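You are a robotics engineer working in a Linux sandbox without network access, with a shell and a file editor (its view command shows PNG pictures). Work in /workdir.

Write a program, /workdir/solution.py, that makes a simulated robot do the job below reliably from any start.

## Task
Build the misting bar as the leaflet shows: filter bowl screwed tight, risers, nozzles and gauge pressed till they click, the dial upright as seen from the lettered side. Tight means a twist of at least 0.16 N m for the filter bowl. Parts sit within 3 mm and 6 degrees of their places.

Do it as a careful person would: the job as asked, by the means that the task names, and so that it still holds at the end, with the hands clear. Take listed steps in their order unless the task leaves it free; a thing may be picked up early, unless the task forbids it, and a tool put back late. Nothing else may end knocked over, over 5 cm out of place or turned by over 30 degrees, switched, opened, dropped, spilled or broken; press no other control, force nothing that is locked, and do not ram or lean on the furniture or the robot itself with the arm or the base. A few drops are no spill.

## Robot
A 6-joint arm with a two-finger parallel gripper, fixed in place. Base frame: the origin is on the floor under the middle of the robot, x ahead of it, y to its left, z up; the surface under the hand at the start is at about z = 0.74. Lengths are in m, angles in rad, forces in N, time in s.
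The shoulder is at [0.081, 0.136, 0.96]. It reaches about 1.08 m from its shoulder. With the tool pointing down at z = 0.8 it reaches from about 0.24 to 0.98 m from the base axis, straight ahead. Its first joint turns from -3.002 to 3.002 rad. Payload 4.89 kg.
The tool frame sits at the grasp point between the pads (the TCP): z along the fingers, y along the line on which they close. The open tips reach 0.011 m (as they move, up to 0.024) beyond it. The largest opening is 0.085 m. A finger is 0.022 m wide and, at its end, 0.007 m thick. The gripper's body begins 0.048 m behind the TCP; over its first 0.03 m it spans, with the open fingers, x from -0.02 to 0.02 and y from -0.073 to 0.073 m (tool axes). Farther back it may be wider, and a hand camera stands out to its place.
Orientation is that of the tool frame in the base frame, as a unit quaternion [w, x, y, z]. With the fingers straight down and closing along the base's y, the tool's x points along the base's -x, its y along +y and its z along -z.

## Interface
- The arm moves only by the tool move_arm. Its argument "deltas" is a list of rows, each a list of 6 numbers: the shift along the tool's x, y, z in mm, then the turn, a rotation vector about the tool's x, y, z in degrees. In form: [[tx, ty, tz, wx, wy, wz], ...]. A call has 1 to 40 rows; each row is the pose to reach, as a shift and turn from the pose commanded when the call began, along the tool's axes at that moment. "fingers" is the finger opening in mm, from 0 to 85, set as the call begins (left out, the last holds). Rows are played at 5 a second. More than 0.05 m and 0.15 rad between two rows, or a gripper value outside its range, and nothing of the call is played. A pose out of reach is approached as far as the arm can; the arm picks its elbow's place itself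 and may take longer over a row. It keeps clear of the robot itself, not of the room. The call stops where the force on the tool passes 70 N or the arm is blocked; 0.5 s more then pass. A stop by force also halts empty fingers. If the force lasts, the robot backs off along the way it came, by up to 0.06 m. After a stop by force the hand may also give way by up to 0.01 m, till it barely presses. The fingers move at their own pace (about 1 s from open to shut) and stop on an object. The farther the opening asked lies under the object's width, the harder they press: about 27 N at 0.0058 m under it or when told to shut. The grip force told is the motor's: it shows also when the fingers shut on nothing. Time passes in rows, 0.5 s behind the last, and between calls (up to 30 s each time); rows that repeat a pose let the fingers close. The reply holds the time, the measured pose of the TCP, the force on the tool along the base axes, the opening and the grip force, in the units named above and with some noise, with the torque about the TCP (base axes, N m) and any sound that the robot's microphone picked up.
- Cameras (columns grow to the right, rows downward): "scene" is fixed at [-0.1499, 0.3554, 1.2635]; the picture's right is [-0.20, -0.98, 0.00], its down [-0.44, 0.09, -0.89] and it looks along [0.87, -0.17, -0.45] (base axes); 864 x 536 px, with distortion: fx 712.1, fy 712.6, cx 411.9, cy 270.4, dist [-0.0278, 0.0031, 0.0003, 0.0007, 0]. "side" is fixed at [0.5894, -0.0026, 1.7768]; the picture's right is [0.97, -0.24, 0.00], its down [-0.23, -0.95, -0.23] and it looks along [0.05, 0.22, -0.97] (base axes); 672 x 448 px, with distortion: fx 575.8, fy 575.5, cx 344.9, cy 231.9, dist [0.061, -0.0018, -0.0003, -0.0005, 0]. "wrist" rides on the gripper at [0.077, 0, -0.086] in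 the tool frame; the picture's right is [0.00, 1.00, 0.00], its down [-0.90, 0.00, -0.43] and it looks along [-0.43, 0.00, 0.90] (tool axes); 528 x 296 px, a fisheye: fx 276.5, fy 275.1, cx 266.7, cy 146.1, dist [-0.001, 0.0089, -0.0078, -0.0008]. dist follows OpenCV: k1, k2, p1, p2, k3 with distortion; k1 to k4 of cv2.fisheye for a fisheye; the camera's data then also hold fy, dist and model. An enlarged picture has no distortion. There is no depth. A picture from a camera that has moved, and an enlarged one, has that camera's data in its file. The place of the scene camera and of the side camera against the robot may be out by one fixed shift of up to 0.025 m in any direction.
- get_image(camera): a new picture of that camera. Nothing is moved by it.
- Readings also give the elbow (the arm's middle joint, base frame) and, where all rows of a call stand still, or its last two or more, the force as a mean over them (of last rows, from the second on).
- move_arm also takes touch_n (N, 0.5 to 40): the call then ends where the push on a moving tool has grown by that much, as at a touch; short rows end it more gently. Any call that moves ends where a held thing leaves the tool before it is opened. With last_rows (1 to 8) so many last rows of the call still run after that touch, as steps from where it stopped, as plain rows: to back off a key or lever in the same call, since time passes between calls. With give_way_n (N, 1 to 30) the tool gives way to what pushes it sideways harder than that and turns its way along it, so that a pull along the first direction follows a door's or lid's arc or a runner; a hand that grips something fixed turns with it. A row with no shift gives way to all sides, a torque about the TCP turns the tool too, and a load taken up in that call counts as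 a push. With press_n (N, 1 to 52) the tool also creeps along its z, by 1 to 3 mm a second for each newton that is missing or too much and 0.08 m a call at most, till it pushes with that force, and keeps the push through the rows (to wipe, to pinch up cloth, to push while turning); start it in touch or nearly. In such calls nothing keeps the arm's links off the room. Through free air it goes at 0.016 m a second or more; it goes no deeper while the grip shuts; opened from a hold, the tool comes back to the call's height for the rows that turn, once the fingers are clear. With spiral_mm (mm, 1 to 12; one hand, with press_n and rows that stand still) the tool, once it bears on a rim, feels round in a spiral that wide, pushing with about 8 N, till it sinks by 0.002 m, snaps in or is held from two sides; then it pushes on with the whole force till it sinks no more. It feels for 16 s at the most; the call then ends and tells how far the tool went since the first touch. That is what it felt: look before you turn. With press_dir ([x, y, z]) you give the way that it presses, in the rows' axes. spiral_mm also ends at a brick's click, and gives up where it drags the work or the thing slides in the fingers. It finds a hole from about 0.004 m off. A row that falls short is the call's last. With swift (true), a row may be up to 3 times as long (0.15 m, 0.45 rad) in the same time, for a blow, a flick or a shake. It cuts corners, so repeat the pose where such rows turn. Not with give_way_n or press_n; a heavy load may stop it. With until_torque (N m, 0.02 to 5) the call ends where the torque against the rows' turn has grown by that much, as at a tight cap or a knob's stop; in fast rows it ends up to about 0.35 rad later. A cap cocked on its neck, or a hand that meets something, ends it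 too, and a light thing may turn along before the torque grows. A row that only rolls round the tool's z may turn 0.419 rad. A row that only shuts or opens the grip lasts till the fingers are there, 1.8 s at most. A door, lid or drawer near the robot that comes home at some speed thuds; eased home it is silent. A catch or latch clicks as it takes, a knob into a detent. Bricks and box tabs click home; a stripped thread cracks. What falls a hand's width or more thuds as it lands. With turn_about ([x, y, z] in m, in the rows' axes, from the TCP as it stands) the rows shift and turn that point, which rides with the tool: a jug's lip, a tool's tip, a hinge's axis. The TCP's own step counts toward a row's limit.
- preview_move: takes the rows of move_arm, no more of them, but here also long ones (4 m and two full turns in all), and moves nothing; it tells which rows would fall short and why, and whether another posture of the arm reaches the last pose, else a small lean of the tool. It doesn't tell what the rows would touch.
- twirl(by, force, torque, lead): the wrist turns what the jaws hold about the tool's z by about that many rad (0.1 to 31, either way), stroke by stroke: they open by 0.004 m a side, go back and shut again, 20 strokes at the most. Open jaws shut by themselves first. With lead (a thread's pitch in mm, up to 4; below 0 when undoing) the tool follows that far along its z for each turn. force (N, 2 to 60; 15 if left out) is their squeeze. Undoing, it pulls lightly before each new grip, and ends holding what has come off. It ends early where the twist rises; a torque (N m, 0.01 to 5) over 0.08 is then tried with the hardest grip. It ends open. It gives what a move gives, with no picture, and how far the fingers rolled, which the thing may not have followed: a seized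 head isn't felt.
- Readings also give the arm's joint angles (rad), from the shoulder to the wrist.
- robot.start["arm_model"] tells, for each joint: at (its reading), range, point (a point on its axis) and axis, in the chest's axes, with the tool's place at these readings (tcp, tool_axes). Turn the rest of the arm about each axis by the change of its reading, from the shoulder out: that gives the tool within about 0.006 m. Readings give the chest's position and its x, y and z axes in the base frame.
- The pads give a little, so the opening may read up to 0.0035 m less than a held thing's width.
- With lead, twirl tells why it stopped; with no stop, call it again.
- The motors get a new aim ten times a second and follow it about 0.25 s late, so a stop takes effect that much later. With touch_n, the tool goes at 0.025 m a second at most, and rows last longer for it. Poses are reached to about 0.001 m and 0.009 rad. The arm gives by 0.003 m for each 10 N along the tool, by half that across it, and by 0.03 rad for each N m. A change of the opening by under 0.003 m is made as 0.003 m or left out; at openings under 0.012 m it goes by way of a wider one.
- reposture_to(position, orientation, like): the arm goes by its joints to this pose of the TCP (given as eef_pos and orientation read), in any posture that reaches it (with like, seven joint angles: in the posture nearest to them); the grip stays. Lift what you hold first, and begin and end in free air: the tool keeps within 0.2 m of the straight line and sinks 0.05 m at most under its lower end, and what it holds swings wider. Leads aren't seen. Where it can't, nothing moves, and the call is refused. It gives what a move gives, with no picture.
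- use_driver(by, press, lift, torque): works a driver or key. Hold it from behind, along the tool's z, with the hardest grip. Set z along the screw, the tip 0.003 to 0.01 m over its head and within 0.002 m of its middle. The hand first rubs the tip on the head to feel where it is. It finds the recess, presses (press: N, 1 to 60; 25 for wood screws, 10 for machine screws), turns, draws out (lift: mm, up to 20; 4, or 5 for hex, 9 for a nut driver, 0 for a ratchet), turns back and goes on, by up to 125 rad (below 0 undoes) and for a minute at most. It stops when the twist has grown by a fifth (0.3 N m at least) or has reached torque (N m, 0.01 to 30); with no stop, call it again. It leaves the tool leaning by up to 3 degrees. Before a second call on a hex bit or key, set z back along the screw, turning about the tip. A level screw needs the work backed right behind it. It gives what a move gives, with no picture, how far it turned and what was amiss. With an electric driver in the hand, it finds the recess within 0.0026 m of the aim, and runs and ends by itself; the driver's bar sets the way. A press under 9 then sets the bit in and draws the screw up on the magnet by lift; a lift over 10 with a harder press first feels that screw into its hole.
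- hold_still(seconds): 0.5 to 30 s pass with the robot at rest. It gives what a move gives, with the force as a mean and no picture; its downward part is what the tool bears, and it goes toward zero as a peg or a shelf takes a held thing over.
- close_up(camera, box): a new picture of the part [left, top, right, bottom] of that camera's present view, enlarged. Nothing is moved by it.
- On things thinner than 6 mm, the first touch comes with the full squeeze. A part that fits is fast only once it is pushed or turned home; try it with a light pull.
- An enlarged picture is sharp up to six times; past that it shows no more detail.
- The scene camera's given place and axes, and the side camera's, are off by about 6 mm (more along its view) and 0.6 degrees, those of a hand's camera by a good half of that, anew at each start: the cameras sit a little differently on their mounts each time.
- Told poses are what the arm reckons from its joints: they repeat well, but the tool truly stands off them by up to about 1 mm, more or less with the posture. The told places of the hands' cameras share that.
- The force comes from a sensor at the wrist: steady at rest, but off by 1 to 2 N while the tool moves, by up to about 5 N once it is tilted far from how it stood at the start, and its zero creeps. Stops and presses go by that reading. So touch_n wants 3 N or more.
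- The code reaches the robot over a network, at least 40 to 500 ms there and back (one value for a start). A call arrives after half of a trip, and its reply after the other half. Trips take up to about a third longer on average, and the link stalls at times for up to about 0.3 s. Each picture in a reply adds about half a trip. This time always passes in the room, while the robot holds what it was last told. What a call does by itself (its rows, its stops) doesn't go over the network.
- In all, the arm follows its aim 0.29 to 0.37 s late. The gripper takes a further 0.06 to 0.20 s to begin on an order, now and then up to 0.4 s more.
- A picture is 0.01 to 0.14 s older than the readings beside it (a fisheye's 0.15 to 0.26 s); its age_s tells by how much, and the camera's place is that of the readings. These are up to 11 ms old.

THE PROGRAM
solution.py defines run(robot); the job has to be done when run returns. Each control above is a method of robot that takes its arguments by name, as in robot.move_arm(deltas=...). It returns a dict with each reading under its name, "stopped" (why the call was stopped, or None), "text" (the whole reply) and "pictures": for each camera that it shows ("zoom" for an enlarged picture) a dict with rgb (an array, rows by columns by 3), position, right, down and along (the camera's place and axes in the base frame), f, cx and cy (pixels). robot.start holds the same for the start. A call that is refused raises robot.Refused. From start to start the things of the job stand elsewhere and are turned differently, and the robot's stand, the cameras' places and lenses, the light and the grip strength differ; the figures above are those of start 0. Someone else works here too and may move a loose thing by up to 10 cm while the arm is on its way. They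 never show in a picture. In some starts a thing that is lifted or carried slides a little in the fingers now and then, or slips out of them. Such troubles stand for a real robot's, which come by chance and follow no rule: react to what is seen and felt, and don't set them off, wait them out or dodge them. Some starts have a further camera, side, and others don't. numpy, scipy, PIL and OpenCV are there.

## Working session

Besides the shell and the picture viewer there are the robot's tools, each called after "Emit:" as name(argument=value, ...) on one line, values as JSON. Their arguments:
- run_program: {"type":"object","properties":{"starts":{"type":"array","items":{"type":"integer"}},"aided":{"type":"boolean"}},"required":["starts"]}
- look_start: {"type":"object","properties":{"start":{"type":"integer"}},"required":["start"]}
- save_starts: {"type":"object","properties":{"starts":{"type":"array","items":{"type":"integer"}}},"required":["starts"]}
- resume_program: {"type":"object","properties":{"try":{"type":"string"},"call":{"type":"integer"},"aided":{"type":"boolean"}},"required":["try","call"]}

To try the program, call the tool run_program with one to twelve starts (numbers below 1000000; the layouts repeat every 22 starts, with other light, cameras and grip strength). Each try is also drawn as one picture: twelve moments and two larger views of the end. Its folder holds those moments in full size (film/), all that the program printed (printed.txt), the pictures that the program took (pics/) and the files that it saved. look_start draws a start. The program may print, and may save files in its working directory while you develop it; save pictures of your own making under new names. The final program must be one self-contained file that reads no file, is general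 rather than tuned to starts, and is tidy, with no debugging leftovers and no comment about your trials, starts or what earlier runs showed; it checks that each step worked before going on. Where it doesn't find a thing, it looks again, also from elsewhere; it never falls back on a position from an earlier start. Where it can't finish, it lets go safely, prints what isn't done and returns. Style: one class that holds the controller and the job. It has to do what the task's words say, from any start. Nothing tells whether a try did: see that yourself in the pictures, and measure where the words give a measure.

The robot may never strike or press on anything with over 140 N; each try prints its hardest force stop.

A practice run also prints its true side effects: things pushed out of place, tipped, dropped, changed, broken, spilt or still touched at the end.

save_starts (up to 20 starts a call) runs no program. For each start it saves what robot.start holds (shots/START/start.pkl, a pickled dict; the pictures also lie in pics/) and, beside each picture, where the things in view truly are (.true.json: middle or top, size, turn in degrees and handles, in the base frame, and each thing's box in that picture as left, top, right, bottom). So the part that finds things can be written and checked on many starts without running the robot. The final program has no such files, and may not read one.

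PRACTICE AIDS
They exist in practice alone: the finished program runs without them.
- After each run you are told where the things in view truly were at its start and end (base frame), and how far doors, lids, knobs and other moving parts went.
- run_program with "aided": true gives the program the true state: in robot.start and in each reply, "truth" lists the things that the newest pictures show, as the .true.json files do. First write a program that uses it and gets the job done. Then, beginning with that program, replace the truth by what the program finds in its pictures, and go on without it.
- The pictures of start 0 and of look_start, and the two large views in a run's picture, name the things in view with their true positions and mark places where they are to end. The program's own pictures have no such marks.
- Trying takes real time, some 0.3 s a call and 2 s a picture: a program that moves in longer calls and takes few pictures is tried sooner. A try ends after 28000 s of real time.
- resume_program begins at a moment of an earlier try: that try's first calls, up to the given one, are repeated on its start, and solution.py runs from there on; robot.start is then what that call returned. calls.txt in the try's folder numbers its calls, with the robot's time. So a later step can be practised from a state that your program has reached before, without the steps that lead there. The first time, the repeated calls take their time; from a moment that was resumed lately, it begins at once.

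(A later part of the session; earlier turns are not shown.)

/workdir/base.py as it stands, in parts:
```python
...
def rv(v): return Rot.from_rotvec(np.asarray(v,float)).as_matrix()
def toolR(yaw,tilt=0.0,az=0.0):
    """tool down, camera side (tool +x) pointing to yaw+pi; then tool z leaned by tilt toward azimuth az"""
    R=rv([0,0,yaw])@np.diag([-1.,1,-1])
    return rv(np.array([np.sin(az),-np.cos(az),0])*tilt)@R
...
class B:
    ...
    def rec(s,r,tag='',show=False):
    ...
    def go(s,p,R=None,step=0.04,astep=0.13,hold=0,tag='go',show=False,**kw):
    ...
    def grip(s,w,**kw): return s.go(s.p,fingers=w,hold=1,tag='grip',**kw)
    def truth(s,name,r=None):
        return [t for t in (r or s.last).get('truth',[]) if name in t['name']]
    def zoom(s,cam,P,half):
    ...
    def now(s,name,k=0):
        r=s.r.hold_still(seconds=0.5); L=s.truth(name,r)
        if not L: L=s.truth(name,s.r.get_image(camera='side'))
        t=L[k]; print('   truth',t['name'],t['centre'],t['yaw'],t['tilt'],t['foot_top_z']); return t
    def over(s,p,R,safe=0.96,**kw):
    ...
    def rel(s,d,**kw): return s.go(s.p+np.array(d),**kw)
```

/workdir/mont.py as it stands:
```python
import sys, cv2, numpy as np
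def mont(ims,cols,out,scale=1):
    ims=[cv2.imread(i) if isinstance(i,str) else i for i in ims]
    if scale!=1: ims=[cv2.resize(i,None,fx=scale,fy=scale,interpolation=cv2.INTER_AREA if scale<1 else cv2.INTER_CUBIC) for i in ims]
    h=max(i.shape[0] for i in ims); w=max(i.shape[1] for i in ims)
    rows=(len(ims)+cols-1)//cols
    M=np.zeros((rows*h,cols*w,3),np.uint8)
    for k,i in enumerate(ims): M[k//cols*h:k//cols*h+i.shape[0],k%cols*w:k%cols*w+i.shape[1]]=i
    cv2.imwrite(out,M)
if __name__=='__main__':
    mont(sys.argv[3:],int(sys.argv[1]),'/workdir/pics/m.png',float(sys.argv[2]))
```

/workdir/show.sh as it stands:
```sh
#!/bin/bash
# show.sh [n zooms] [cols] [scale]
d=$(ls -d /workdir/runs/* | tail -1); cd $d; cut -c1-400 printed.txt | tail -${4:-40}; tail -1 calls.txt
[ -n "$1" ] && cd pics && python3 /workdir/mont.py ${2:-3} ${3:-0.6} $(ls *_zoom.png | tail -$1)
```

Emit:
resume_program(try="011_start3", call=68, aided=true)

```text
start 3: the program ran to its end; ended at 262 s after 77 calls; force stops 0; side effects: none; picture: runs/012_start3/film.png
truly, at the start (base frame, m): nozzle strainer middle [0.347, -0.737, 0.752], turned -16.0 degrees; nozzle strainer middle [0.223, -0.758, 0.752], turned 78.0 degrees; nozzle strainer middle [0.365, -0.42, 0.752], turned -66.0 degrees; nozzle strainer middle [0.26, -0.794, 0.752], turned 18.0 degrees; filter cartridge middle [0.266, -0.337, 0.763], turned -102.0 degrees; blue riser middle [0.419, -0.288, 0.799], turned -135.0 degrees; blue mist nozzle middle [0.645, -0.373, 0.751], turned -121.0 degrees; red riser middle [0.492, -0.215, 0.784], turned -135.0 degrees; red mist nozzle middle [0.345, -0.27, 0.751], turned 91.0 degrees; green riser middle [0.455, -0.252, 0.807], turned -135.0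 degrees; green mist nozzle middle [0.514, -0.305, 0.751], turned 63.0 degrees; yellow riser middle [0.382, -0.325, 0.792], turned -135.0 degrees; yellow mist nozzle middle [0.478, -0.595, 0.751], turned -20.0 degrees; pressure gauge middle [0.63, -0.278, 0.761], turned -90.0 degrees; filter bowl middle [0.125, -0.591, 0.762], turned 137.0 degrees; pumice jug middle [0.599, -0.117, 0.803], turned 135.0 degrees
truly, at the end (base frame, m): nozzle strainer middle [0.347, -0.737, 0.752], turned -16.0 degrees; nozzle strainer middle [0.223, -0.758, 0.752], turned 78.0 degrees; nozzle strainer middle [0.365, -0.42, 0.752], turned -66.0 degrees; nozzle strainer middle [0.26, -0.794, 0.752], turned 18.0 degrees; filter cartridge middle [0.292, -0.599, 0.809], turned -103.0 degrees; blue riser middle [0.419, -0.288, 0.799], turned -135.0 degrees; blue mist nozzle middle [0.645, -0.373, 0.751], turned -121.0 degrees; red riser middle [0.492, -0.215, 0.784], turned -135.0 degrees; red mist nozzle middle [0.345, -0.27, 0.751], turned 91.0 degrees; green riser middle [0.455, -0.252, 0.807], turned -135.0 degrees; green mist nozzle middle [0.514, -0.305, 0.751], turned 63.0 degrees; yellow riser middle [0.382, -0.325, 0.792], turned -135.0 degrees; yellow mist nozzle middle [0.478, -0.595, 0.751], turned -20.0 degrees; pressure gauge middle [0.63, -0.278, 0.761], turned -90.0 degrees; filter bowl middle [0.293, -0.598, 0.809], turned 124.0 degrees; misting manifold middle [0.388, -0.503, 0.77], turned -135.0 degrees
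.0 0 [0.782, 0.848]
before [-0.02, 0.0, 0.01] [-0.2, -0.2, 0.7]
turn t 131.6 p [0.2921, -0.5991, 0.8374] F [-0.2, -3.4, 3.5] T [-0.14, 0.12, 0.01] w 0.0407 27.8 stop  {} []
   truth filter bowl [0.293, -0.598, 0.814] -59.0 0 [0.781, 0.847]
before [0.03, 0.08, 0.02] [1.2, 0.8, 0.9]
turn t 144.4 p [0.2923, -0.5993, 0.8381] F [0.1, -2.6, 3.1] T [0.04, 0.07, 0.0] w 0.0403 28.1 stop  {} []
   truth filter bowl [0.293, -0.598, 0.814] -152.0 0 [0.781, 0.847]
before [0.09, 0.04, 0.03] [1.4, 1.7, 1.1]
turn t 157.4 p [0.2922, -0.5992, 0.8378] F [-1.6, 0.7, 4.0] T [0.12, 0.29, 0.01] w 0.0403 26.1 stop  {} []
   truth filter bowl [0.293, -0.598, 0.813] 116.0 0 [0.78, 0.846]
before [0.08, 0.02, 0.04] [1.3, 1.4, 0.9]
turn t 170.2 p [0.2923, -0.599, 0.8376] F [-1.2, 0.7, 4.5] T [0.02, -0.01, 0.04] w 0.0403 25.1 stop  {} []
   truth filter bowl [0.293, -0.598, 0.813] 24.0 0 [0.78, 0.846]
before [0.02, 0.05, 0.03] [-0.7, -1.7, 1.1]
turn t 182.9 p [0.2926, -0.5989, 0.8379] F [-2.0, 0.2, 3.9] T [-0.01, 0.07, 0.04] w 0.0403 26.1 stop  {} []
   truth filter bowl [0.293, -0.598, 0.812] -68.0 0 [0.779, 0.845]
before [-0.06, 0.03, 0.0] [0.4, 0.8, 0.5]
turn t 195.5 p [0.2926, -0.5982, 0.8376] F [2.3, 4.0, 3.2] T [0.03, 0.06, 0.04] w 0.0403 25.6 stop  {} []
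   truth filter bowl [0.293, -0.598, 0.812] -159.0 0 [0.779, 0.845]
before [-0.01, 0.04, 0.01] [-0.2, -0.3, 0.6]
turn t 208.3 p [0.2926, -0.5986, 0.8378] F [-1.2, 0.6, 3.7] T [0.03, 0.09, 0.01] w 0.0403 25.9 stop  {} []
   truth filter bowl [0.293, -0.598, 0.811] 109.0 0 [0.778, 0.844]
before [0.03, 0.09, 0.03] [-0.8, -2.4, 0.7]
turn t 220.8 p [0.2925, -0.5982, 0.8373] F [2.7, -0.5, 4.1] T [0.02, 0.06, 0.03] w 0.0403 26.1 stop  {} []
   truth filter bowl [0.293, -0.598, 0.811] 18.0 0 [0.778, 0.844]
before [0.04, -0.01, 0.04] [-0.2, -0.8, 0.6]
turn t 233.6 p [0.2925, -0.5987, 0.8376] F [-0.8, 0.6, 3.9] T [0.03, 0.05, 0.04] w 0.0403 26.4 stop  {} []
   truth filter bowl [0.293, -0.598, 0.81] -74.0 0 [0.777, 0.843]
before [-0.02, 0.05, 0.01] [0.1, -0.4, 0.6]
turn t 246.2 p [0.2922, -0.5994, 0.8371] F [-2.4, -2.5, 3.3] T [0.1, 0.01, 0.07] w 0.0403 25.7 stop  {} []
   truth filter bowl [0.293, -0.598, 0.81] -166.0 0 [0.777, 0.843]
before [0.04, 0.03, 0.04] [0.5, 0.1, 0.5]
turn t 258.8 p [0.2925, -0.5993, 0.8375] F [1.5, -1.1, 0.8] T [-0.07, 0.08, -0.28] w 0.0403 26.4 stop stopped in row 13: the torque grew by the amount asked; the commanded pose is now the meas {} []
   truth filter bowl [0.293, -0.598, 0.809] 124.0 0 [0.776, 0.842]
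```

```bash
cd /workdir; ./show.sh 1 3 0.6 60
```

```text
   truth filter bowl [0.293, -0.598, 0.815] 124.0 0 [0.782, 0.848]
before [0.01, 0.1, 0.03] [-0.1, -1.5, 0.9]
turn t 119.2 p [0.2923, -0.5989, 0.8385] F [-0.6, 0.2, 1.9] T [-0.04, 0.07, 0.01] w 0.0407 28.3 stop  {} []
   truth filter bowl [0.293, -0.598, 0.815] 33.0 0 [0.782, 0.848]
before [-0.02, 0.0, 0.01] [-0.2, -0.2, 0.7]
turn t 131.6 p [0.2921, -0.5991, 0.8374] F [-0.2, -3.4, 3.5] T [-0.14, 0.12, 0.01] w 0.0407 27.8 stop  {} []
   truth filter bowl [0.293, -0.598, 0.814] -59.0 0 [0.781, 0.847]
before [0.03, 0.08, 0.02] [1.2, 0.8, 0.9]
turn t 144.4 p [0.2923, -0.5993, 0.8381] F [0.1, -2.6, 3.1] T [0.04, 0.07, 0.0] w 0.0403 28.1 stop  {} []
   truth filter bowl [0.293, -0.598, 0.814] -152.0 0 [0.781, 0.847]
before [0.09, 0.04, 0.03] [1.4, 1.7, 1.1]
turn t 157.4 p [0.2922, -0.5992, 0.8378] F [-1.6, 0.7, 4.0] T [0.12, 0.29, 0.01] w 0.0403 26.1 stop  {} []
   truth filter bowl [0.293, -0.598, 0.813] 116.0 0 [0.78, 0.846]
before [0.08, 0.02, 0.04] [1.3, 1.4, 0.9]
turn t 170.2 p [0.2923, -0.599, 0.8376] F [-1.2, 0.7, 4.5] T [0.02, -0.01, 0.04] w 0.0403 25.1 stop  {} []
   truth filter bowl [0.293, -0.598, 0.813] 24.0 0 [0.78, 0.846]
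before [0.02, 0.05, 0.03] [-0.7, -1.7, 1.1]
turn t 182.9 p [0.2926, -0.5989, 0.8379] F [-2.0, 0.2, 3.9] T [-0.01, 0.07, 0.04] w 0.0403 26.1 stop  {} []
   truth filter bowl [0.293, -0.598, 0.812] -68.0 0 [0.779, 0.845]
before [-0.06, 0.03, 0.0] [0.4, 0.8, 0.5]
turn t 195.5 p [0.2926, -0.5982, 0.8376] F [2.3, 4.0, 3.2] T [0.03, 0.06, 0.04] w 0.0403 25.6 stop  {} []
   truth filter bowl [0.293, -0.598, 0.812] -159.0 0 [0.779, 0.845]
before [-0.01, 0.04, 0.01] [-0.2, -0.3, 0.6]
turn t 208.3 p [0.2926, -0.5986, 0.8378] F [-1.2, 0.6, 3.7] T [0.03, 0.09, 0.01] w 0.0403 25.9 stop  {} []
   truth filter bowl [0.293, -0.598, 0.811] 109.0 0 [0.778, 0.844]
before [0.03, 0.09, 0.03] [-0.8, -2.4, 0.7]
turn t 220.8 p [0.2925, -0.5982, 0.8373] F [2.7, -0.5, 4.1] T [0.02, 0.06, 0.03] w 0.0403 26.1 stop  {} []
   truth filter bowl [0.293, -0.598, 0.811] 18.0 0 [0.778, 0.844]
before [0.04, -0.01, 0.04] [-0.2, -0.8, 0.6]
turn t 233.6 p [0.2925, -0.5987, 0.8376] F [-0.8, 0.6, 3.9] T [0.03, 0.05, 0.04] w 0.0403 26.4 stop  {} []
   truth filter bowl [0.293, -0.598, 0.81] -74.0 0 [0.777, 0.843]
before [-0.02, 0.05, 0.01] [0.1, -0.4, 0.6]
turn t 246.2 p [0.2922, -0.5994, 0.8371] F [-2.4, -2.5, 3.3] T [0.1, 0.01, 0.07] w 0.0403 25.7 stop  {} []
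   truth filter bowl [0.293, -0.598, 0.81] -166.0 0 [0.777, 0.843]
before [0.04, 0.03, 0.04] [0.5, 0.1, 0.5]
turn t 258.8 p [0.2925, -0.5993, 0.8375] F [1.5, -1.1, 0.8] T [-0.07, 0.08, -0.28] w 0.0403 26.4 stop stopped in row 13: the torque grew by the amount asked; the commanded pose is now the meas {} []
   truth filter bowl [0.293, -0.598, 0.809] 124.0 0 [0.776, 0.842]
145 261.5 s close_up
```

```bash
cd /workdir; tail -9 runs/012*/calls.txt | tr '\n' ';'; cat > solution.py <<'E'
import sys; sys.path.insert(0,'/workdir')
from base import *
def run(robot):
    robot.start=robot.hold_still(seconds=0.5)
    b=B(robot); Z=np.array([0,0,1.]); tot=0
    for d in [1.0]+[0.03]*14+[0.06]*5+[-0.03]*5:
        n=int(abs(d)/0.1)+1; tot+=d
        rows=[[0,0,0]+[float(x) for x in np.degrees(b.R.T@Z*-d*min(j,n)/n)] for j in range(1,n+3)]
        r=b.rec(robot.move_arm(deltas=rows),'turn')
        t=b.truth('bowl',r)[0]
        print('%.2f'%tot,r['torque'],r['force'],t['yaw'],t['foot_top_z'])
E
```

```text
137 247.3 s hold_still;138 249.2 s move_arm;139 252.5 s move_arm;140 253.6 s move_arm;141 255.3 s move_arm;142 258.8 s move_arm;143 259.9 s hold_still;144 261.4 s move_arm;145 261.5 s close_up;
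```

Emit:
resume_program(try="012_start3", call=141, aided=true)

```text
start 3: the program ran to its end; ended at 291 s after 26 calls; force stops 0; side effects: mb bowl is still touched; picture: runs/013_start3/film.png
truly, at the start (base frame, m): nozzle strainer middle [0.347, -0.737, 0.752], turned -16.0 degrees; nozzle strainer middle [0.223, -0.758, 0.752], turned 78.0 degrees; nozzle strainer middle [0.365, -0.42, 0.752], turned -66.0 degrees; nozzle strainer middle [0.26, -0.794, 0.752], turned 18.0 degrees; filter cartridge middle [0.266, -0.337, 0.763], turned -102.0 degrees; blue riser middle [0.419, -0.288, 0.799], turned -135.0 degrees; blue mist nozzle middle [0.645, -0.373, 0.751], turned -121.0 degrees; red riser middle [0.492, -0.215, 0.784], turned -135.0 degrees; red mist nozzle middle [0.345, -0.27, 0.751], turned 91.0 degrees; green riser middle [0.455, -0.252, 0.807], turned -135.0 degrees; green mist nozzle middle [0.514, -0.305, 0.751], turned 63.0 degrees; yellow riser middle [0.382, -0.325, 0.792], turned -135.0 degrees; yellow mist nozzle middle [0.478, -0.595, 0.751], turned -20.0 degrees; pressure gauge middle [0.63, -0.278, 0.761], turned -90.0 degrees; filter bowl middle [0.125, -0.591, 0.762], turned 137.0 degrees; pumice jug middle [0.599, -0.117, 0.803], turned 135.0 degrees
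truly, at the end (base frame, m): nozzle strainer middle [0.347, -0.737, 0.752], turned -16.0 degrees; nozzle strainer middle [0.223, -0.758, 0.752], turned 78.0 degrees; nozzle strainer middle [0.365, -0.42, 0.752], turned -66.0 degrees; nozzle strainer middle [0.26, -0.794, 0.752], turned 18.0 degrees; filter cartridge middle [0.292, -0.599, 0.809], turned -103.0 degrees; blue riser middle [0.419, -0.288, 0.799], turned -135.0 degrees; blue mist nozzle middle [0.645, -0.373, 0.751], turned -121.0 degrees; red riser middle [0.492, -0.215, 0.784], turned -135.0 degrees; red mist nozzle middle [0.345, -0.27, 0.751], turned 91.0 degrees; green riser middle [0.455, -0.252, 0.807], turned -135.0 degrees; green mist nozzle middle [0.514, -0.305, 0.751], turned 63.0 degrees; yellow riser middle [0.382, -0.325, 0.792], turned -135.0 degrees; yellow mist nozzle middle [0.478, -0.595, 0.751], turned -20.0 degrees; pressure gauge middle [0.63, -0.278, 0.761], turned -90.0 degrees; filter bowl middle [0.293, -0.598, 0.809], turned 131.0 degrees; misting manifold middle [0.388, -0.503, 0.77], turned -135.0 degrees
1.00 [-0.04, -0.22, 0.2] [-0.6, 0.0, 0.4] 137.0 [0.776, 0.842]
1.03 [0.0, -0.17, 0.23] [-0.8, -0.1, 1.0] 135.0 [0.776, 0.842]
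1.06 [-0.02, 0.1, 0.26] [-0.6, -0.1, 0.4] 134.0 [0.776, 0.842]
1.09 [-0.02, -0.22, 0.23] [-1.3, 0.2, 0.5] 132.0 [0.776, 0.842]
1.12 [-0.07, -0.24, 0.31] [-1.5, 0.1, 0.4] 130.0 [0.776, 0.842]
1.15 [0.02, -0.03, 0.3] [-1.8, -0.2, 0.5] 129.0 [0.776, 0.842]
1.18 [0.02, -0.02, 0.32] [-1.3, -0.3, 0.5] 127.0 [0.776, 0.842]
1.21 [0.01, -0.03, 0.32] [-1.6, 0.0, 0.8] 126.0 [0.776, 0.842]
1.24 [-0.05, -0.13, 0.26] [-0.7, 0.4, 0.7] 124.0 [0.776, 0.842]
1.27 [-0.11, 0.07, 0.49] [-1.4, 0.2, 0.2] 124.0 [0.776, 0.842]
1.30 [-0.07, 0.09, 0.48] [-0.6, 0.2, 0.6] 124.0 [0.776, 0.842]
1.33 [-0.06, 0.12, 0.48] [-1.3, -1.2, 0.5] 124.0 [0.776, 0.842]
1.36 [0.0, 0.11, 0.48] [-0.5, -0.7, 0.7] 124.0 [0.776, 0.842]
1.39 [0.01, -0.01, 0.57] [-1.6, -1.2, 0.7] 124.0 [0.776, 0.842]
1.42 [-0.03, 0.01, 0.59] [-0.9, 0.4, 0.6] 124.0 [0.776, 0.842]
1.48 [0.06, -0.01, 0.62] [-1.2, -0.2, 0.8] 124.0 [0.776, 0.842]
1.54 [0.03, 0.07, 0.72] [-2.5, -3.9, 1.0] 124.0 [0.776, 0.842]
1.60 [-0.09, 0.06, 0.58] [-3.1, -4.2, 0.9] 124.0 [0.776, 0.842]
1.66 [-0.15, 0.1, 0.48] [-1.0, -3.5, 0.4] 124.0 [0.776, 0.842]
1.72 [-0.21, 0.08, 0.58] [-5.5, -5.2, 0.4] 124.0 [0.776, 0.842]
1.69 [-0.2, 0.03, -0.25] [-2.7, -5.1, 0.2] 124.0 [0.776, 0.842]
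1.66 [-0.2, 0.11, -0.29] [-1.9, -6.0, 0.5] 126.0 [0.776, 0.842]
1.63 [-0.14, 0.13, -0.31] [-0.9, -6.5, 0.6] 128.0 [0.776, 0.842]
1.60 [-0.19, 0.08, -0.31] [-1.9, -6.2, 0.5] 129.0 [0.776, 0.842]
1.57 [-0.17, 0.09, -0.27] [-2.7, -5.2, 0.8] 131.0 [0.776, 0.842]
```

```bash
cd /workdir
cat > solution.py <<'E'
import sys; sys.path.insert(0,'/workdir')
from base import *
def run(robot):
    robot.start=robot.hold_still(seconds=0.5)
    b=B(robot); Z=np.array([0,0,1.])
    o=np.array([0.388,-0.5035,0.74]); a=np.radians(-135); Rb=rv([0,0,a])
    W=lambda x,y,z: o+Rb@np.array([x,y,z])
    R0=toolR(a+np.pi/2)
    b.rel(0.08*Z)
    t=b.now('gauge'); c=np.array(t['centre']); Rg=toolR(np.radians(t['yaw'])+np.pi/2)
    b.over(c,Rg,fingers=60); b.go(c+0.08*Z,Rg); t=b.now('gauge'); c=np.array(t['centre']); c[2]=0.74+0.044; b.go(c,Rg,step=0.02,hold=2); b.grip(30,show=True)
    P=W(0.069,0,0.052); b.over(P,R0); b.go(P+0.05*Z,R0,hold=2); b.go(P+0.05*Z,R0,hold=2); b.zoom('scene',P+0.01*Z,0.03); b.now('gauge')
    b.rel(-0.03*Z,step=0.002,touch_n=4,show=True); b.now('gauge')
    for F in (8,14,20,28):
        b.go(b.p,hold=8,press_n=F,show=True); b.now('gauge')
    b.grip(60); b.rel(0.06*Z); b.now('gauge')
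    for n,x,L,off,sp in [('yellow riser',0.012,0.084,0,0),('green riser',-0.042,0.114,0.0015,0),('red riser',-0.096,0.069,0.0025,0),('blue riser',-0.150,0.099,0.0035,1)]:
        t=b.now(n); c=np.array(t['centre']); c[2]=0.75+L-0.012
        b.over(c,R0,fingers=35); b.go(c+0.04*Z,R0); b.go(c,R0,step=0.02,hold=2); b.grip(5,show=True); b.rel(0.03*Z,step=0.005,show=True)
        P=W(x,off,0.052); b.over(P,R0,safe=1.0); g=P+(L-0.012+0.005)*Z; b.go(g,R0,hold=2); b.go(g,R0,hold=2); b.zoom('scene',P+0.01*Z,0.03); b.now(n)
        b.rel(-0.025*Z,step=0.002,touch_n=4,show=True); b.now(n)
        if sp: b.go(b.p,hold=3,press_n=25,spiral_mm=5,show=True); b.now(n)
        else:
          for F in (10,18,28):
            b.go(b.p,hold=8,press_n=F,show=True); b.now(n)
        b.grip(35); b.rel(0.06*Z); b.now(n)
E
```

```text
(no output)
```

Emit:
resume_program(try="012_start3", call=145, aided=true)

```text
start 3: the program ran to its end; ended at 487 s after 130 calls; force stops 0; side effects: none; picture: runs/014_start3/film.png
truly, at the start (base frame, m): nozzle strainer middle [0.347, -0.737, 0.752], turned -16.0 degrees; nozzle strainer middle [0.223, -0.758, 0.752], turned 78.0 degrees; nozzle strainer middle [0.365, -0.42, 0.752], turned -66.0 degrees; nozzle strainer middle [0.26, -0.794, 0.752], turned 18.0 degrees; filter cartridge middle [0.266, -0.337, 0.763], turned -102.0 degrees; blue riser middle [0.419, -0.288, 0.799], turned -135.0 degrees; blue mist nozzle middle [0.645, -0.373, 0.751], turned -121.0 degrees; red riser middle [0.492, -0.215, 0.784], turned -135.0 degrees; red mist nozzle middle [0.345, -0.27, 0.751], turned 91.0 degrees; green riser middle [0.455, -0.252, 0.807], turned -135.0 degrees; green mist nozzle middle [0.514, -0.305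, 0.751], turned 63.0 degrees; yellow riser middle [0.382, -0.325, 0.792], turned -135.0 degrees; yellow mist nozzle middle [0.478, -0.595, 0.751], turned -20.0 degrees; pressure gauge middle [0.63, -0.278, 0.761], turned -90.0 degrees; filter bowl middle [0.125, -0.591, 0.762], turned 137.0 degrees; pumice jug middle [0.599, -0.117, 0.803], turned 135.0 degrees
truly, at the end (base frame, m): nozzle strainer middle [0.347, -0.737, 0.752], turned -16.0 degrees; nozzle strainer middle [0.223, -0.758, 0.752], turned 78.0 degrees; nozzle strainer middle [0.365, -0.42, 0.752], turned -66.0 degrees; nozzle strainer middle [0.26, -0.794, 0.752], turned 18.0 degrees; filter cartridge middle [0.292, -0.599, 0.809], turned -103.0 degrees; blue riser middle [0.496, -0.395, 0.828], turned -140.0 degrees; blue mist nozzle middle [0.645, -0.373, 0.751], turned -121.0 degrees; red riser middle [0.389, -0.402, 0.75], turned 9.0 degrees; red mist nozzle middle [0.345, -0.27, 0.751], turned 91.0 degrees; green riser middle [0.418, -0.473, 0.835], turned -135.0 degrees; green mist nozzle middle [0.514, -0.305, 0.751], turned 63.0 degrees; yellow riser middle [0.379, -0.512, 0.82], turned -135.0 degrees; yellow mist nozzle middle [0.478, -0.595, 0.751], turned -20.0 degrees; pressure gauge middle [0.338, -0.553, 0.799], turned -127.0 degrees; filter bowl middle [0.293, -0.598, 0.809], turned 124.0 degrees; misting manifold middle [0.388, -0.503, 0.77], turned -135.0 degrees
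]
q [-0.74  0.04  2.02  2.06  1.57  0.04]
grip t 415.4 p [0.4927, -0.2152, 0.8072] F [-0.1, -0.2, -0.1] T [0.01, -0.02, 0.04] w 0.0141 20.7 stop  {'mean force': [-0.15, -0.23, -0.04]} []
go t 417.5 p [0.493, -0.2151, 0.8371] F [0.4, -0.3, -0.2] T [0.02, 0.06, 0.02] w 0.0141 20.8 stop  {} []
q [-1.06  0.25  1.66  1.91  1.57 -0.28]
   truth red riser [0.457, -0.437, 0.831] -135.0 0 [0.797, 0.866]
go t 430.6 p [0.4578, -0.4374, 0.8534] F [1.6, 1.3, 0.4] T [-0.03, 0.08, 0.04] w 0.0141 20.1 stop stopped in row 3: the force on the tool changed by as much as was asked; the commanded pos {} []
   truth red riser [0.458, -0.437, 0.831] -135.0 0 [0.796, 0.865]
go t 434.1 p [0.458, -0.4382, 0.851] F [2.9, 4.2, 10.7] T [-0.49, 0.49, -0.04] w 0.0141 20.2 stop  {'mean force': [2.47, 3.49, 8.43]} []
   truth red riser [0.458, -0.438, 0.828] -135.0 1 [0.793, 0.863]
go t 437.8 p [0.4584, -0.4379, 0.8494] F [3.2, 6.1, 17.8] T [-0.59, 0.67, -0.02] w 0.0141 20.3 stop  {'mean force': [3.27, 5.63, 16.47]} []
   truth red riser [0.458, -0.438, 0.827] -135.0 2 [0.792, 0.861]
go t 441.4 p [0.4585, -0.438, 0.8494] F [1.8, 8.4, 27.4] T [-0.53, 0.64, -0.04] w 0.0141 20.7 stop  {'mean force': [1.9, 8.13, 26.98]} []
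   truth red riser [0.458, -0.438, 0.826] -135.0 1 [0.792, 0.861]
   truth red riser [0.391, -0.401, 0.751] 5.0 96 [0.737, 0.764]
   truth blue riser [0.418, -0.288, 0.799] -139.0 0 [0.75, 0.849]
q [-0.97 -0.02  2.07  2.06  1.57 -0.19]
grip t 459.5 p [0.4181, -0.2881, 0.8367] F [-0.2, -0.1, 0.3] T [-0.02, -0.03, 0.03] w 0.0141 20.7 stop  {'mean force': [-0.15, -0.36, 0.34]} []
go t 461.6 p [0.4185, -0.2881, 0.867] F [0.0, -0.1, -0.2] T [0.0, 0.0, 0.02] w 0.0141 20.1 stop  {} []
q [-0.97  0.25  1.65  1.91  1.57 -0.18]
   truth blue riser [0.496, -0.4, 0.847] -139.0 0 [0.797, 0.896]
go t 473.5 p [0.4961, -0.3999, 0.8786] F [0.4, -0.1, 0.3] T [0.01, 0.03, 0.02] w 0.0141 20.2 stop stopped in row 5: the force on the tool changed by as much as was asked; the commanded pos {} []
   truth blue riser [0.496, -0.4, 0.842] -139.0 1 [0.792, 0.891]
go t 481.6 p [0.4958, -0.3958, 0.8588] F [-1.3, -0.8, -5.1] T [0.0, -0.01, 0.08] w 0.0141 19.7 stop stopped in row 4: it sank and bears again, or is held from two sides; the commanded pose i {'mean force': [-0.69, 0.39, 8.7], 'the tool went since the first touch': [-0.0002, 0.004, -0.0199], 'heard': 'snap'} []
   truth blue riser [0.496, -0.395, 0.828] -139.0 0 [0.778, 0.877]
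   truth blue riser [0.496, -0.395, 0.828] -140.0 0 [0.778, 0.877]
```

```bash
cd /workdir; ./show.sh 5 3 0.6 90 | cut -c1-330
```

```text
   truth pressure gauge [0.63, -0.278, 0.761] -90.0 0 [0.74, 0.782]
q [-0.67  0.38  1.59  1.97  1.57 -0.67]
   truth pressure gauge [0.63, -0.278, 0.761] -90.0 0 [0.74, 0.782]
grip t 280.1 p [0.6307, -0.2776, 0.7839] F [0.1, 0.2, 0.4] T [-0.06, 0.01, 0.03] w 0.04 23.5 stop  {'mean force': [0.09, 0.07, 0.34]} []
q [-1.32  0.35  1.64  1.98  1.57 -0.54]
   truth pressure gauge [0.339, -0.552, 0.819] -128.0 0 [0.798, 0.84]
go t 292.9 p [0.3382, -0.5526, 0.8332] F [-0.6, -2.7, 0.5] T [-0.13, 0.04, 0.0] w 0.0396 23.0 stop stopped in row 7: the force on the tool changed by as much as was asked; the commanded pos {} []
   truth pressure gauge [0.338, -0.552, 0.81] -128.0 1 [0.789, 0.832]
go t 296.8 p [0.3382, -0.553, 0.825] F [-2.9, -2.1, 1.6] T [-0.13, 0.15, 0.05] w 0.0396 22.9 stop  {'mean force': [-2.5, -2.49, 2.02]} []
   truth pressure gauge [0.338, -0.553, 0.802] -128.0 1 [0.78, 0.823]
go t 300.4 p [0.3383, -0.5532, 0.8231] F [-4.2, 0.7, 13.6] T [0.01, 0.09, 0.07] w 0.0396 23.4 stop  {'mean force': [-4.22, 0.3, 11.85]} []
   truth pressure gauge [0.338, -0.553, 0.8] -128.0 1 [0.779, 0.821]
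go t 303.9 p [0.3382, -0.5532, 0.8221] F [-5.1, -0.2, 20.4] T [0.0, 0.08, 0.01] w 0.0396 24.1 stop  {'mean force': [-4.95, -0.63, 18.37], 'heard': 'snap'} []
   truth pressure gauge [0.338, -0.553, 0.799] -128.0 0 [0.778, 0.82]
go t 307.6 p [0.3382, -0.5536, 0.8186] F [-2.5, 0.8, 27.0] T [0.01, 0.09, -0.04] w 0.0396 27.2 stop  {'mean force': [-3.57, 0.42, 25.0]} []
   truth pressure gauge [0.338, -0.553, 0.799] -127.0 0 [0.778, 0.82]
   truth pressure gauge [0.338, -0.553, 0.799] -127.0 0 [0.778, 0.82]
   truth yellow riser [0.382, -0.325, 0.792] -135.0 0 [0.75, 0.834]
q [-1.09 -0.02  2.08  2.06  1.57 -0.3 ]
grip t 326.5 p [0.3824, -0.3268, 0.8267] F [-1.0, -1.3, 13.9] T [0.36, -0.33, 0.03] w 0.0141 23.6 stop  {'mean force': [-0.78, -0.74, 13.6]} []
go t 328.6 p [0.3824, -0.3257, 0.8519] F [0.4, 0.0, -0.3] T [-0.01, 0.08, 0.01] w 0.0141 23.6 stop  {} []
q [-1.24  0.28  1.62  1.9   1.57 -0.45]
   truth yellow riser [0.379, -0.511, 0.834] -135.0 1 [0.792, 0.876]
go t 341.4 p [0.3801, -0.5127, 0.8656] F [0.3, -0.3, -0.2] T [-0.03, 0.04, 0.02] w 0.0141 23.1 stop stopped in row 4: the force on the tool changed by as much as was asked; the commanded pos {} []
   truth yellow riser [0.379, -0.511, 0.832] -135.0 0 [0.79, 0.874]
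go t 345.0 p [0.3798, -0.5124, 0.856] F [-0.8, -0.9, 9.2] T [-0.06, 0.12, 0.04] w 0.0141 23.1 stop  {'mean force': [-0.41, -1.46, 4.93]} []
   truth yellow riser [0.379, -0.511, 0.821] -135.0 1 [0.779, 0.863]
go t 348.6 p [0.3796, -0.513, 0.8546] F [-1.7, 0.2, 17.8] T [0.08, 0.14, 0.06] w 0.0141 23.1 stop  {'mean force': [-1.48, -0.08, 16.66], 'heard': 'snap'} []
   truth yellow riser [0.379, -0.512, 0.82] -135.0 0 [0.778, 0.862]
go t 352.5 p [0.3801, -0.5132, 0.8449] F [0.7, -2.1, 19.6] T [0.02, 0.09, 0.0] w 0.0141 23.1 stop  {'mean force': [-1.38, 0.28, 21.61]} []
   truth yellow riser [0.379, -0.512, 0.82] -135.0 0 [0.778, 0.862]
   truth yellow riser [0.379, -0.512, 0.82] -135.0 0 [0.778, 0.862]
   truth green riser [0.455, -0.252, 0.807] -135.0 0 [0.75, 0.864]
q [-0.86  0.01  2.05  2.06  1.57 -0.07]
grip t 370.8 p [0.4553, -0.2518, 0.852] F [0.1, -0.2, 0.3] T [0.01, 0.02, 0.05] w 0.0141 21.1 stop  {'mean force': [0.31, -0.07, 0.19]} []
go t 372.9 p [0.456, -0.2518, 0.882] F [0.6, -0.2, -0.2] T [0.0, 0.11, 0.02] w 0.0141 20.5 stop  {} []
q [-1.15  0.26  1.64  1.9   1.57 -0.37]
   truth green riser [0.418, -0.474, 0.854] -135.0 1 [0.797, 0.911]
go t 386.1 p [0.4185, -0.4749, 0.891] F [0.1, 0.1, -0.4] T [-0.05, 0.01, 0.03] w 0.0141 20.5 stop stopped in row 6: the force on the tool changed by as much as was asked; the commanded pos {} []
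   truth green riser [0.418, -0.474, 0.846] -135.0 1 [0.789, 0.903]
go t 389.6 p [0.4187, -0.4754, 0.8811] F [-0.8, 2.0, 11.3] T [0.25, 0.08, 0.04] w 0.0141 20.3 stop  {'mean force': [-0.45, 1.38, 7.33]} []
   truth green riser [0.418, -0.474, 0.836] -135.0 1 [0.779, 0.893]
go t 393.2 p [0.4185, -0.4745, 0.88] F [-1.4, 3.0, 18.9] T [0.2, -0.03, 0.02] w 0.0141 20.6 stop  {'mean force': [-1.35, 3.27, 16.86], 'heard': 'snap'} []
   truth green riser [0.418, -0.474, 0.835] -135.0 1 [0.778, 0.892]
go t 396.8 p [0.4192, -0.4752, 0.8676] F [1.2, 3.4, 22.2] T [0.24, -0.01, 0.03] w 0.0141 20.5 stop  {'mean force': [0.38, 3.14, 20.63]} []
   truth green riser [0.418, -0.473, 0.835] -135.0 1 [0.778, 0.892]
   truth green riser [0.418, -0.473, 0.835] -135.0 0 [0.778, 0.892]
   truth red riser [0.492, -0.215, 0.784] -135.0 0 [0.75, 0.819]
q [-0.74  0.04  2.02  2.06  1.57  0.04]
grip t 415.4 p [0.4927, -0.2152, 0.8072] F [-0.1, -0.2, -0.1] T [0.01, -0.02, 0.04] w 0.0141 20.7 stop  {'mean force': [-0.15, -0.23, -0.04]} []
go t 417.5 p [0.493, -0.2151, 0.8371] F [0.4, -0.3, -0.2] T [0.02, 0.06, 0.02] w 0.0141 20.8 stop  {} []
q [-1.06  0.25  1.66  1.91  1.57 -0.28]
   truth red riser [0.457, -0.437, 0.831] -135.0 0 [0.797, 0.866]
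go t 430.6 p [0.4578, -0.4374, 0.8534] F [1.6, 1.3, 0.4] T [-0.03, 0.08, 0.04] w 0.0141 20.1 stop stopped in row 3: the force on the tool changed by as much as was asked; the commanded pos {} []
   truth red riser [0.458, -0.437, 0.831] -135.0 0 [0.796, 0.865]
go t 434.1 p [0.458, -0.4382, 0.851] F [2.9, 4.2, 10.7] T [-0.49, 0.49, -0.04] w 0.0141 20.2 stop  {'mean force': [2.47, 3.49, 8.43]} []
   truth red riser [0.458, -0.438, 0.828] -135.0 1 [0.793, 0.863]
go t 437.8 p [0.4584, -0.4379, 0.8494] F [3.2, 6.1, 17.8] T [-0.59, 0.67, -0.02] w 0.0141 20.3 stop  {'mean force': [3.27, 5.63, 16.47]} []
   truth red riser [0.458, -0.438, 0.827] -135.0 2 [0.792, 0.861]
go t 441.4 p [0.4585, -0.438, 0.8494] F [1.8, 8.4, 27.4] T [-0.53, 0.64, -0.04] w 0.0141 20.7 stop  {'mean force': [1.9, 8.13, 26.98]} []
   truth red riser [0.458, -0.438, 0.826] -135.0 1 [0.792, 0.861]
   truth red riser [0.391, -0.401, 0.751] 5.0 96 [0.737, 0.764]
   truth blue riser [0.418, -0.288, 0.799] -139.0 0 [0.75, 0.849]
q [-0.97 -0.02  2.07  2.06  1.57 -0.19]
grip t 459.5 p [0.4181, -0.2881, 0.8367] F [-0.2, -0.1, 0.3] T [-0.02, -0.03, 0.03] w 0.0141 20.7 stop  {'mean force': [-0.15, -0.36, 0.34]} []
go t 461.6 p [0.4185, -0.2881, 0.867] F [0.0, -0.1, -0.2] T [0.0, 0.0, 0.02] w 0.0141 20.1 stop  {} []
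q [-0.97  0.25  1.65  1.91  1.57 -0.18]
   truth blue riser [0.496, -0.4, 0.847] -139.0 0 [0.797, 0.896]
go t 473.5 p [0.4961, -0.3999, 0.8786] F [0.4, -0.1, 0.3] T [0.01, 0.03, 0.02] w 0.0141 20.2 stop stopped in row 5: the force on the tool changed by as much as was asked; the commanded pos {} []
   truth blue riser [0.496, -0.4, 0.842] -139.0 1 [0.792, 0.891]
go t 481.6 p [0.4958, -0.3958, 0.8588] F [-1.3, -0.8, -5.1] T [0.0, -0.01, 0.08] w 0.0141 19.7 stop stopped in row 4: it sank and bears again, or is held from two sides; the commanded pose i {'mean force': [-0.69, 0.39, 8.7], 'the tool went since the first touch': [-0.0002, 0.004, -0.0199], 'heard': 'snap'} []
   truth blue riser [0.496, -0.395, 0.828] -139.0 0 [0.778, 0.877]
   truth blue riser [0.496, -0.395, 0.828] -140.0 0 [0.778, 0.877]
275 487.2 s hold_still
```

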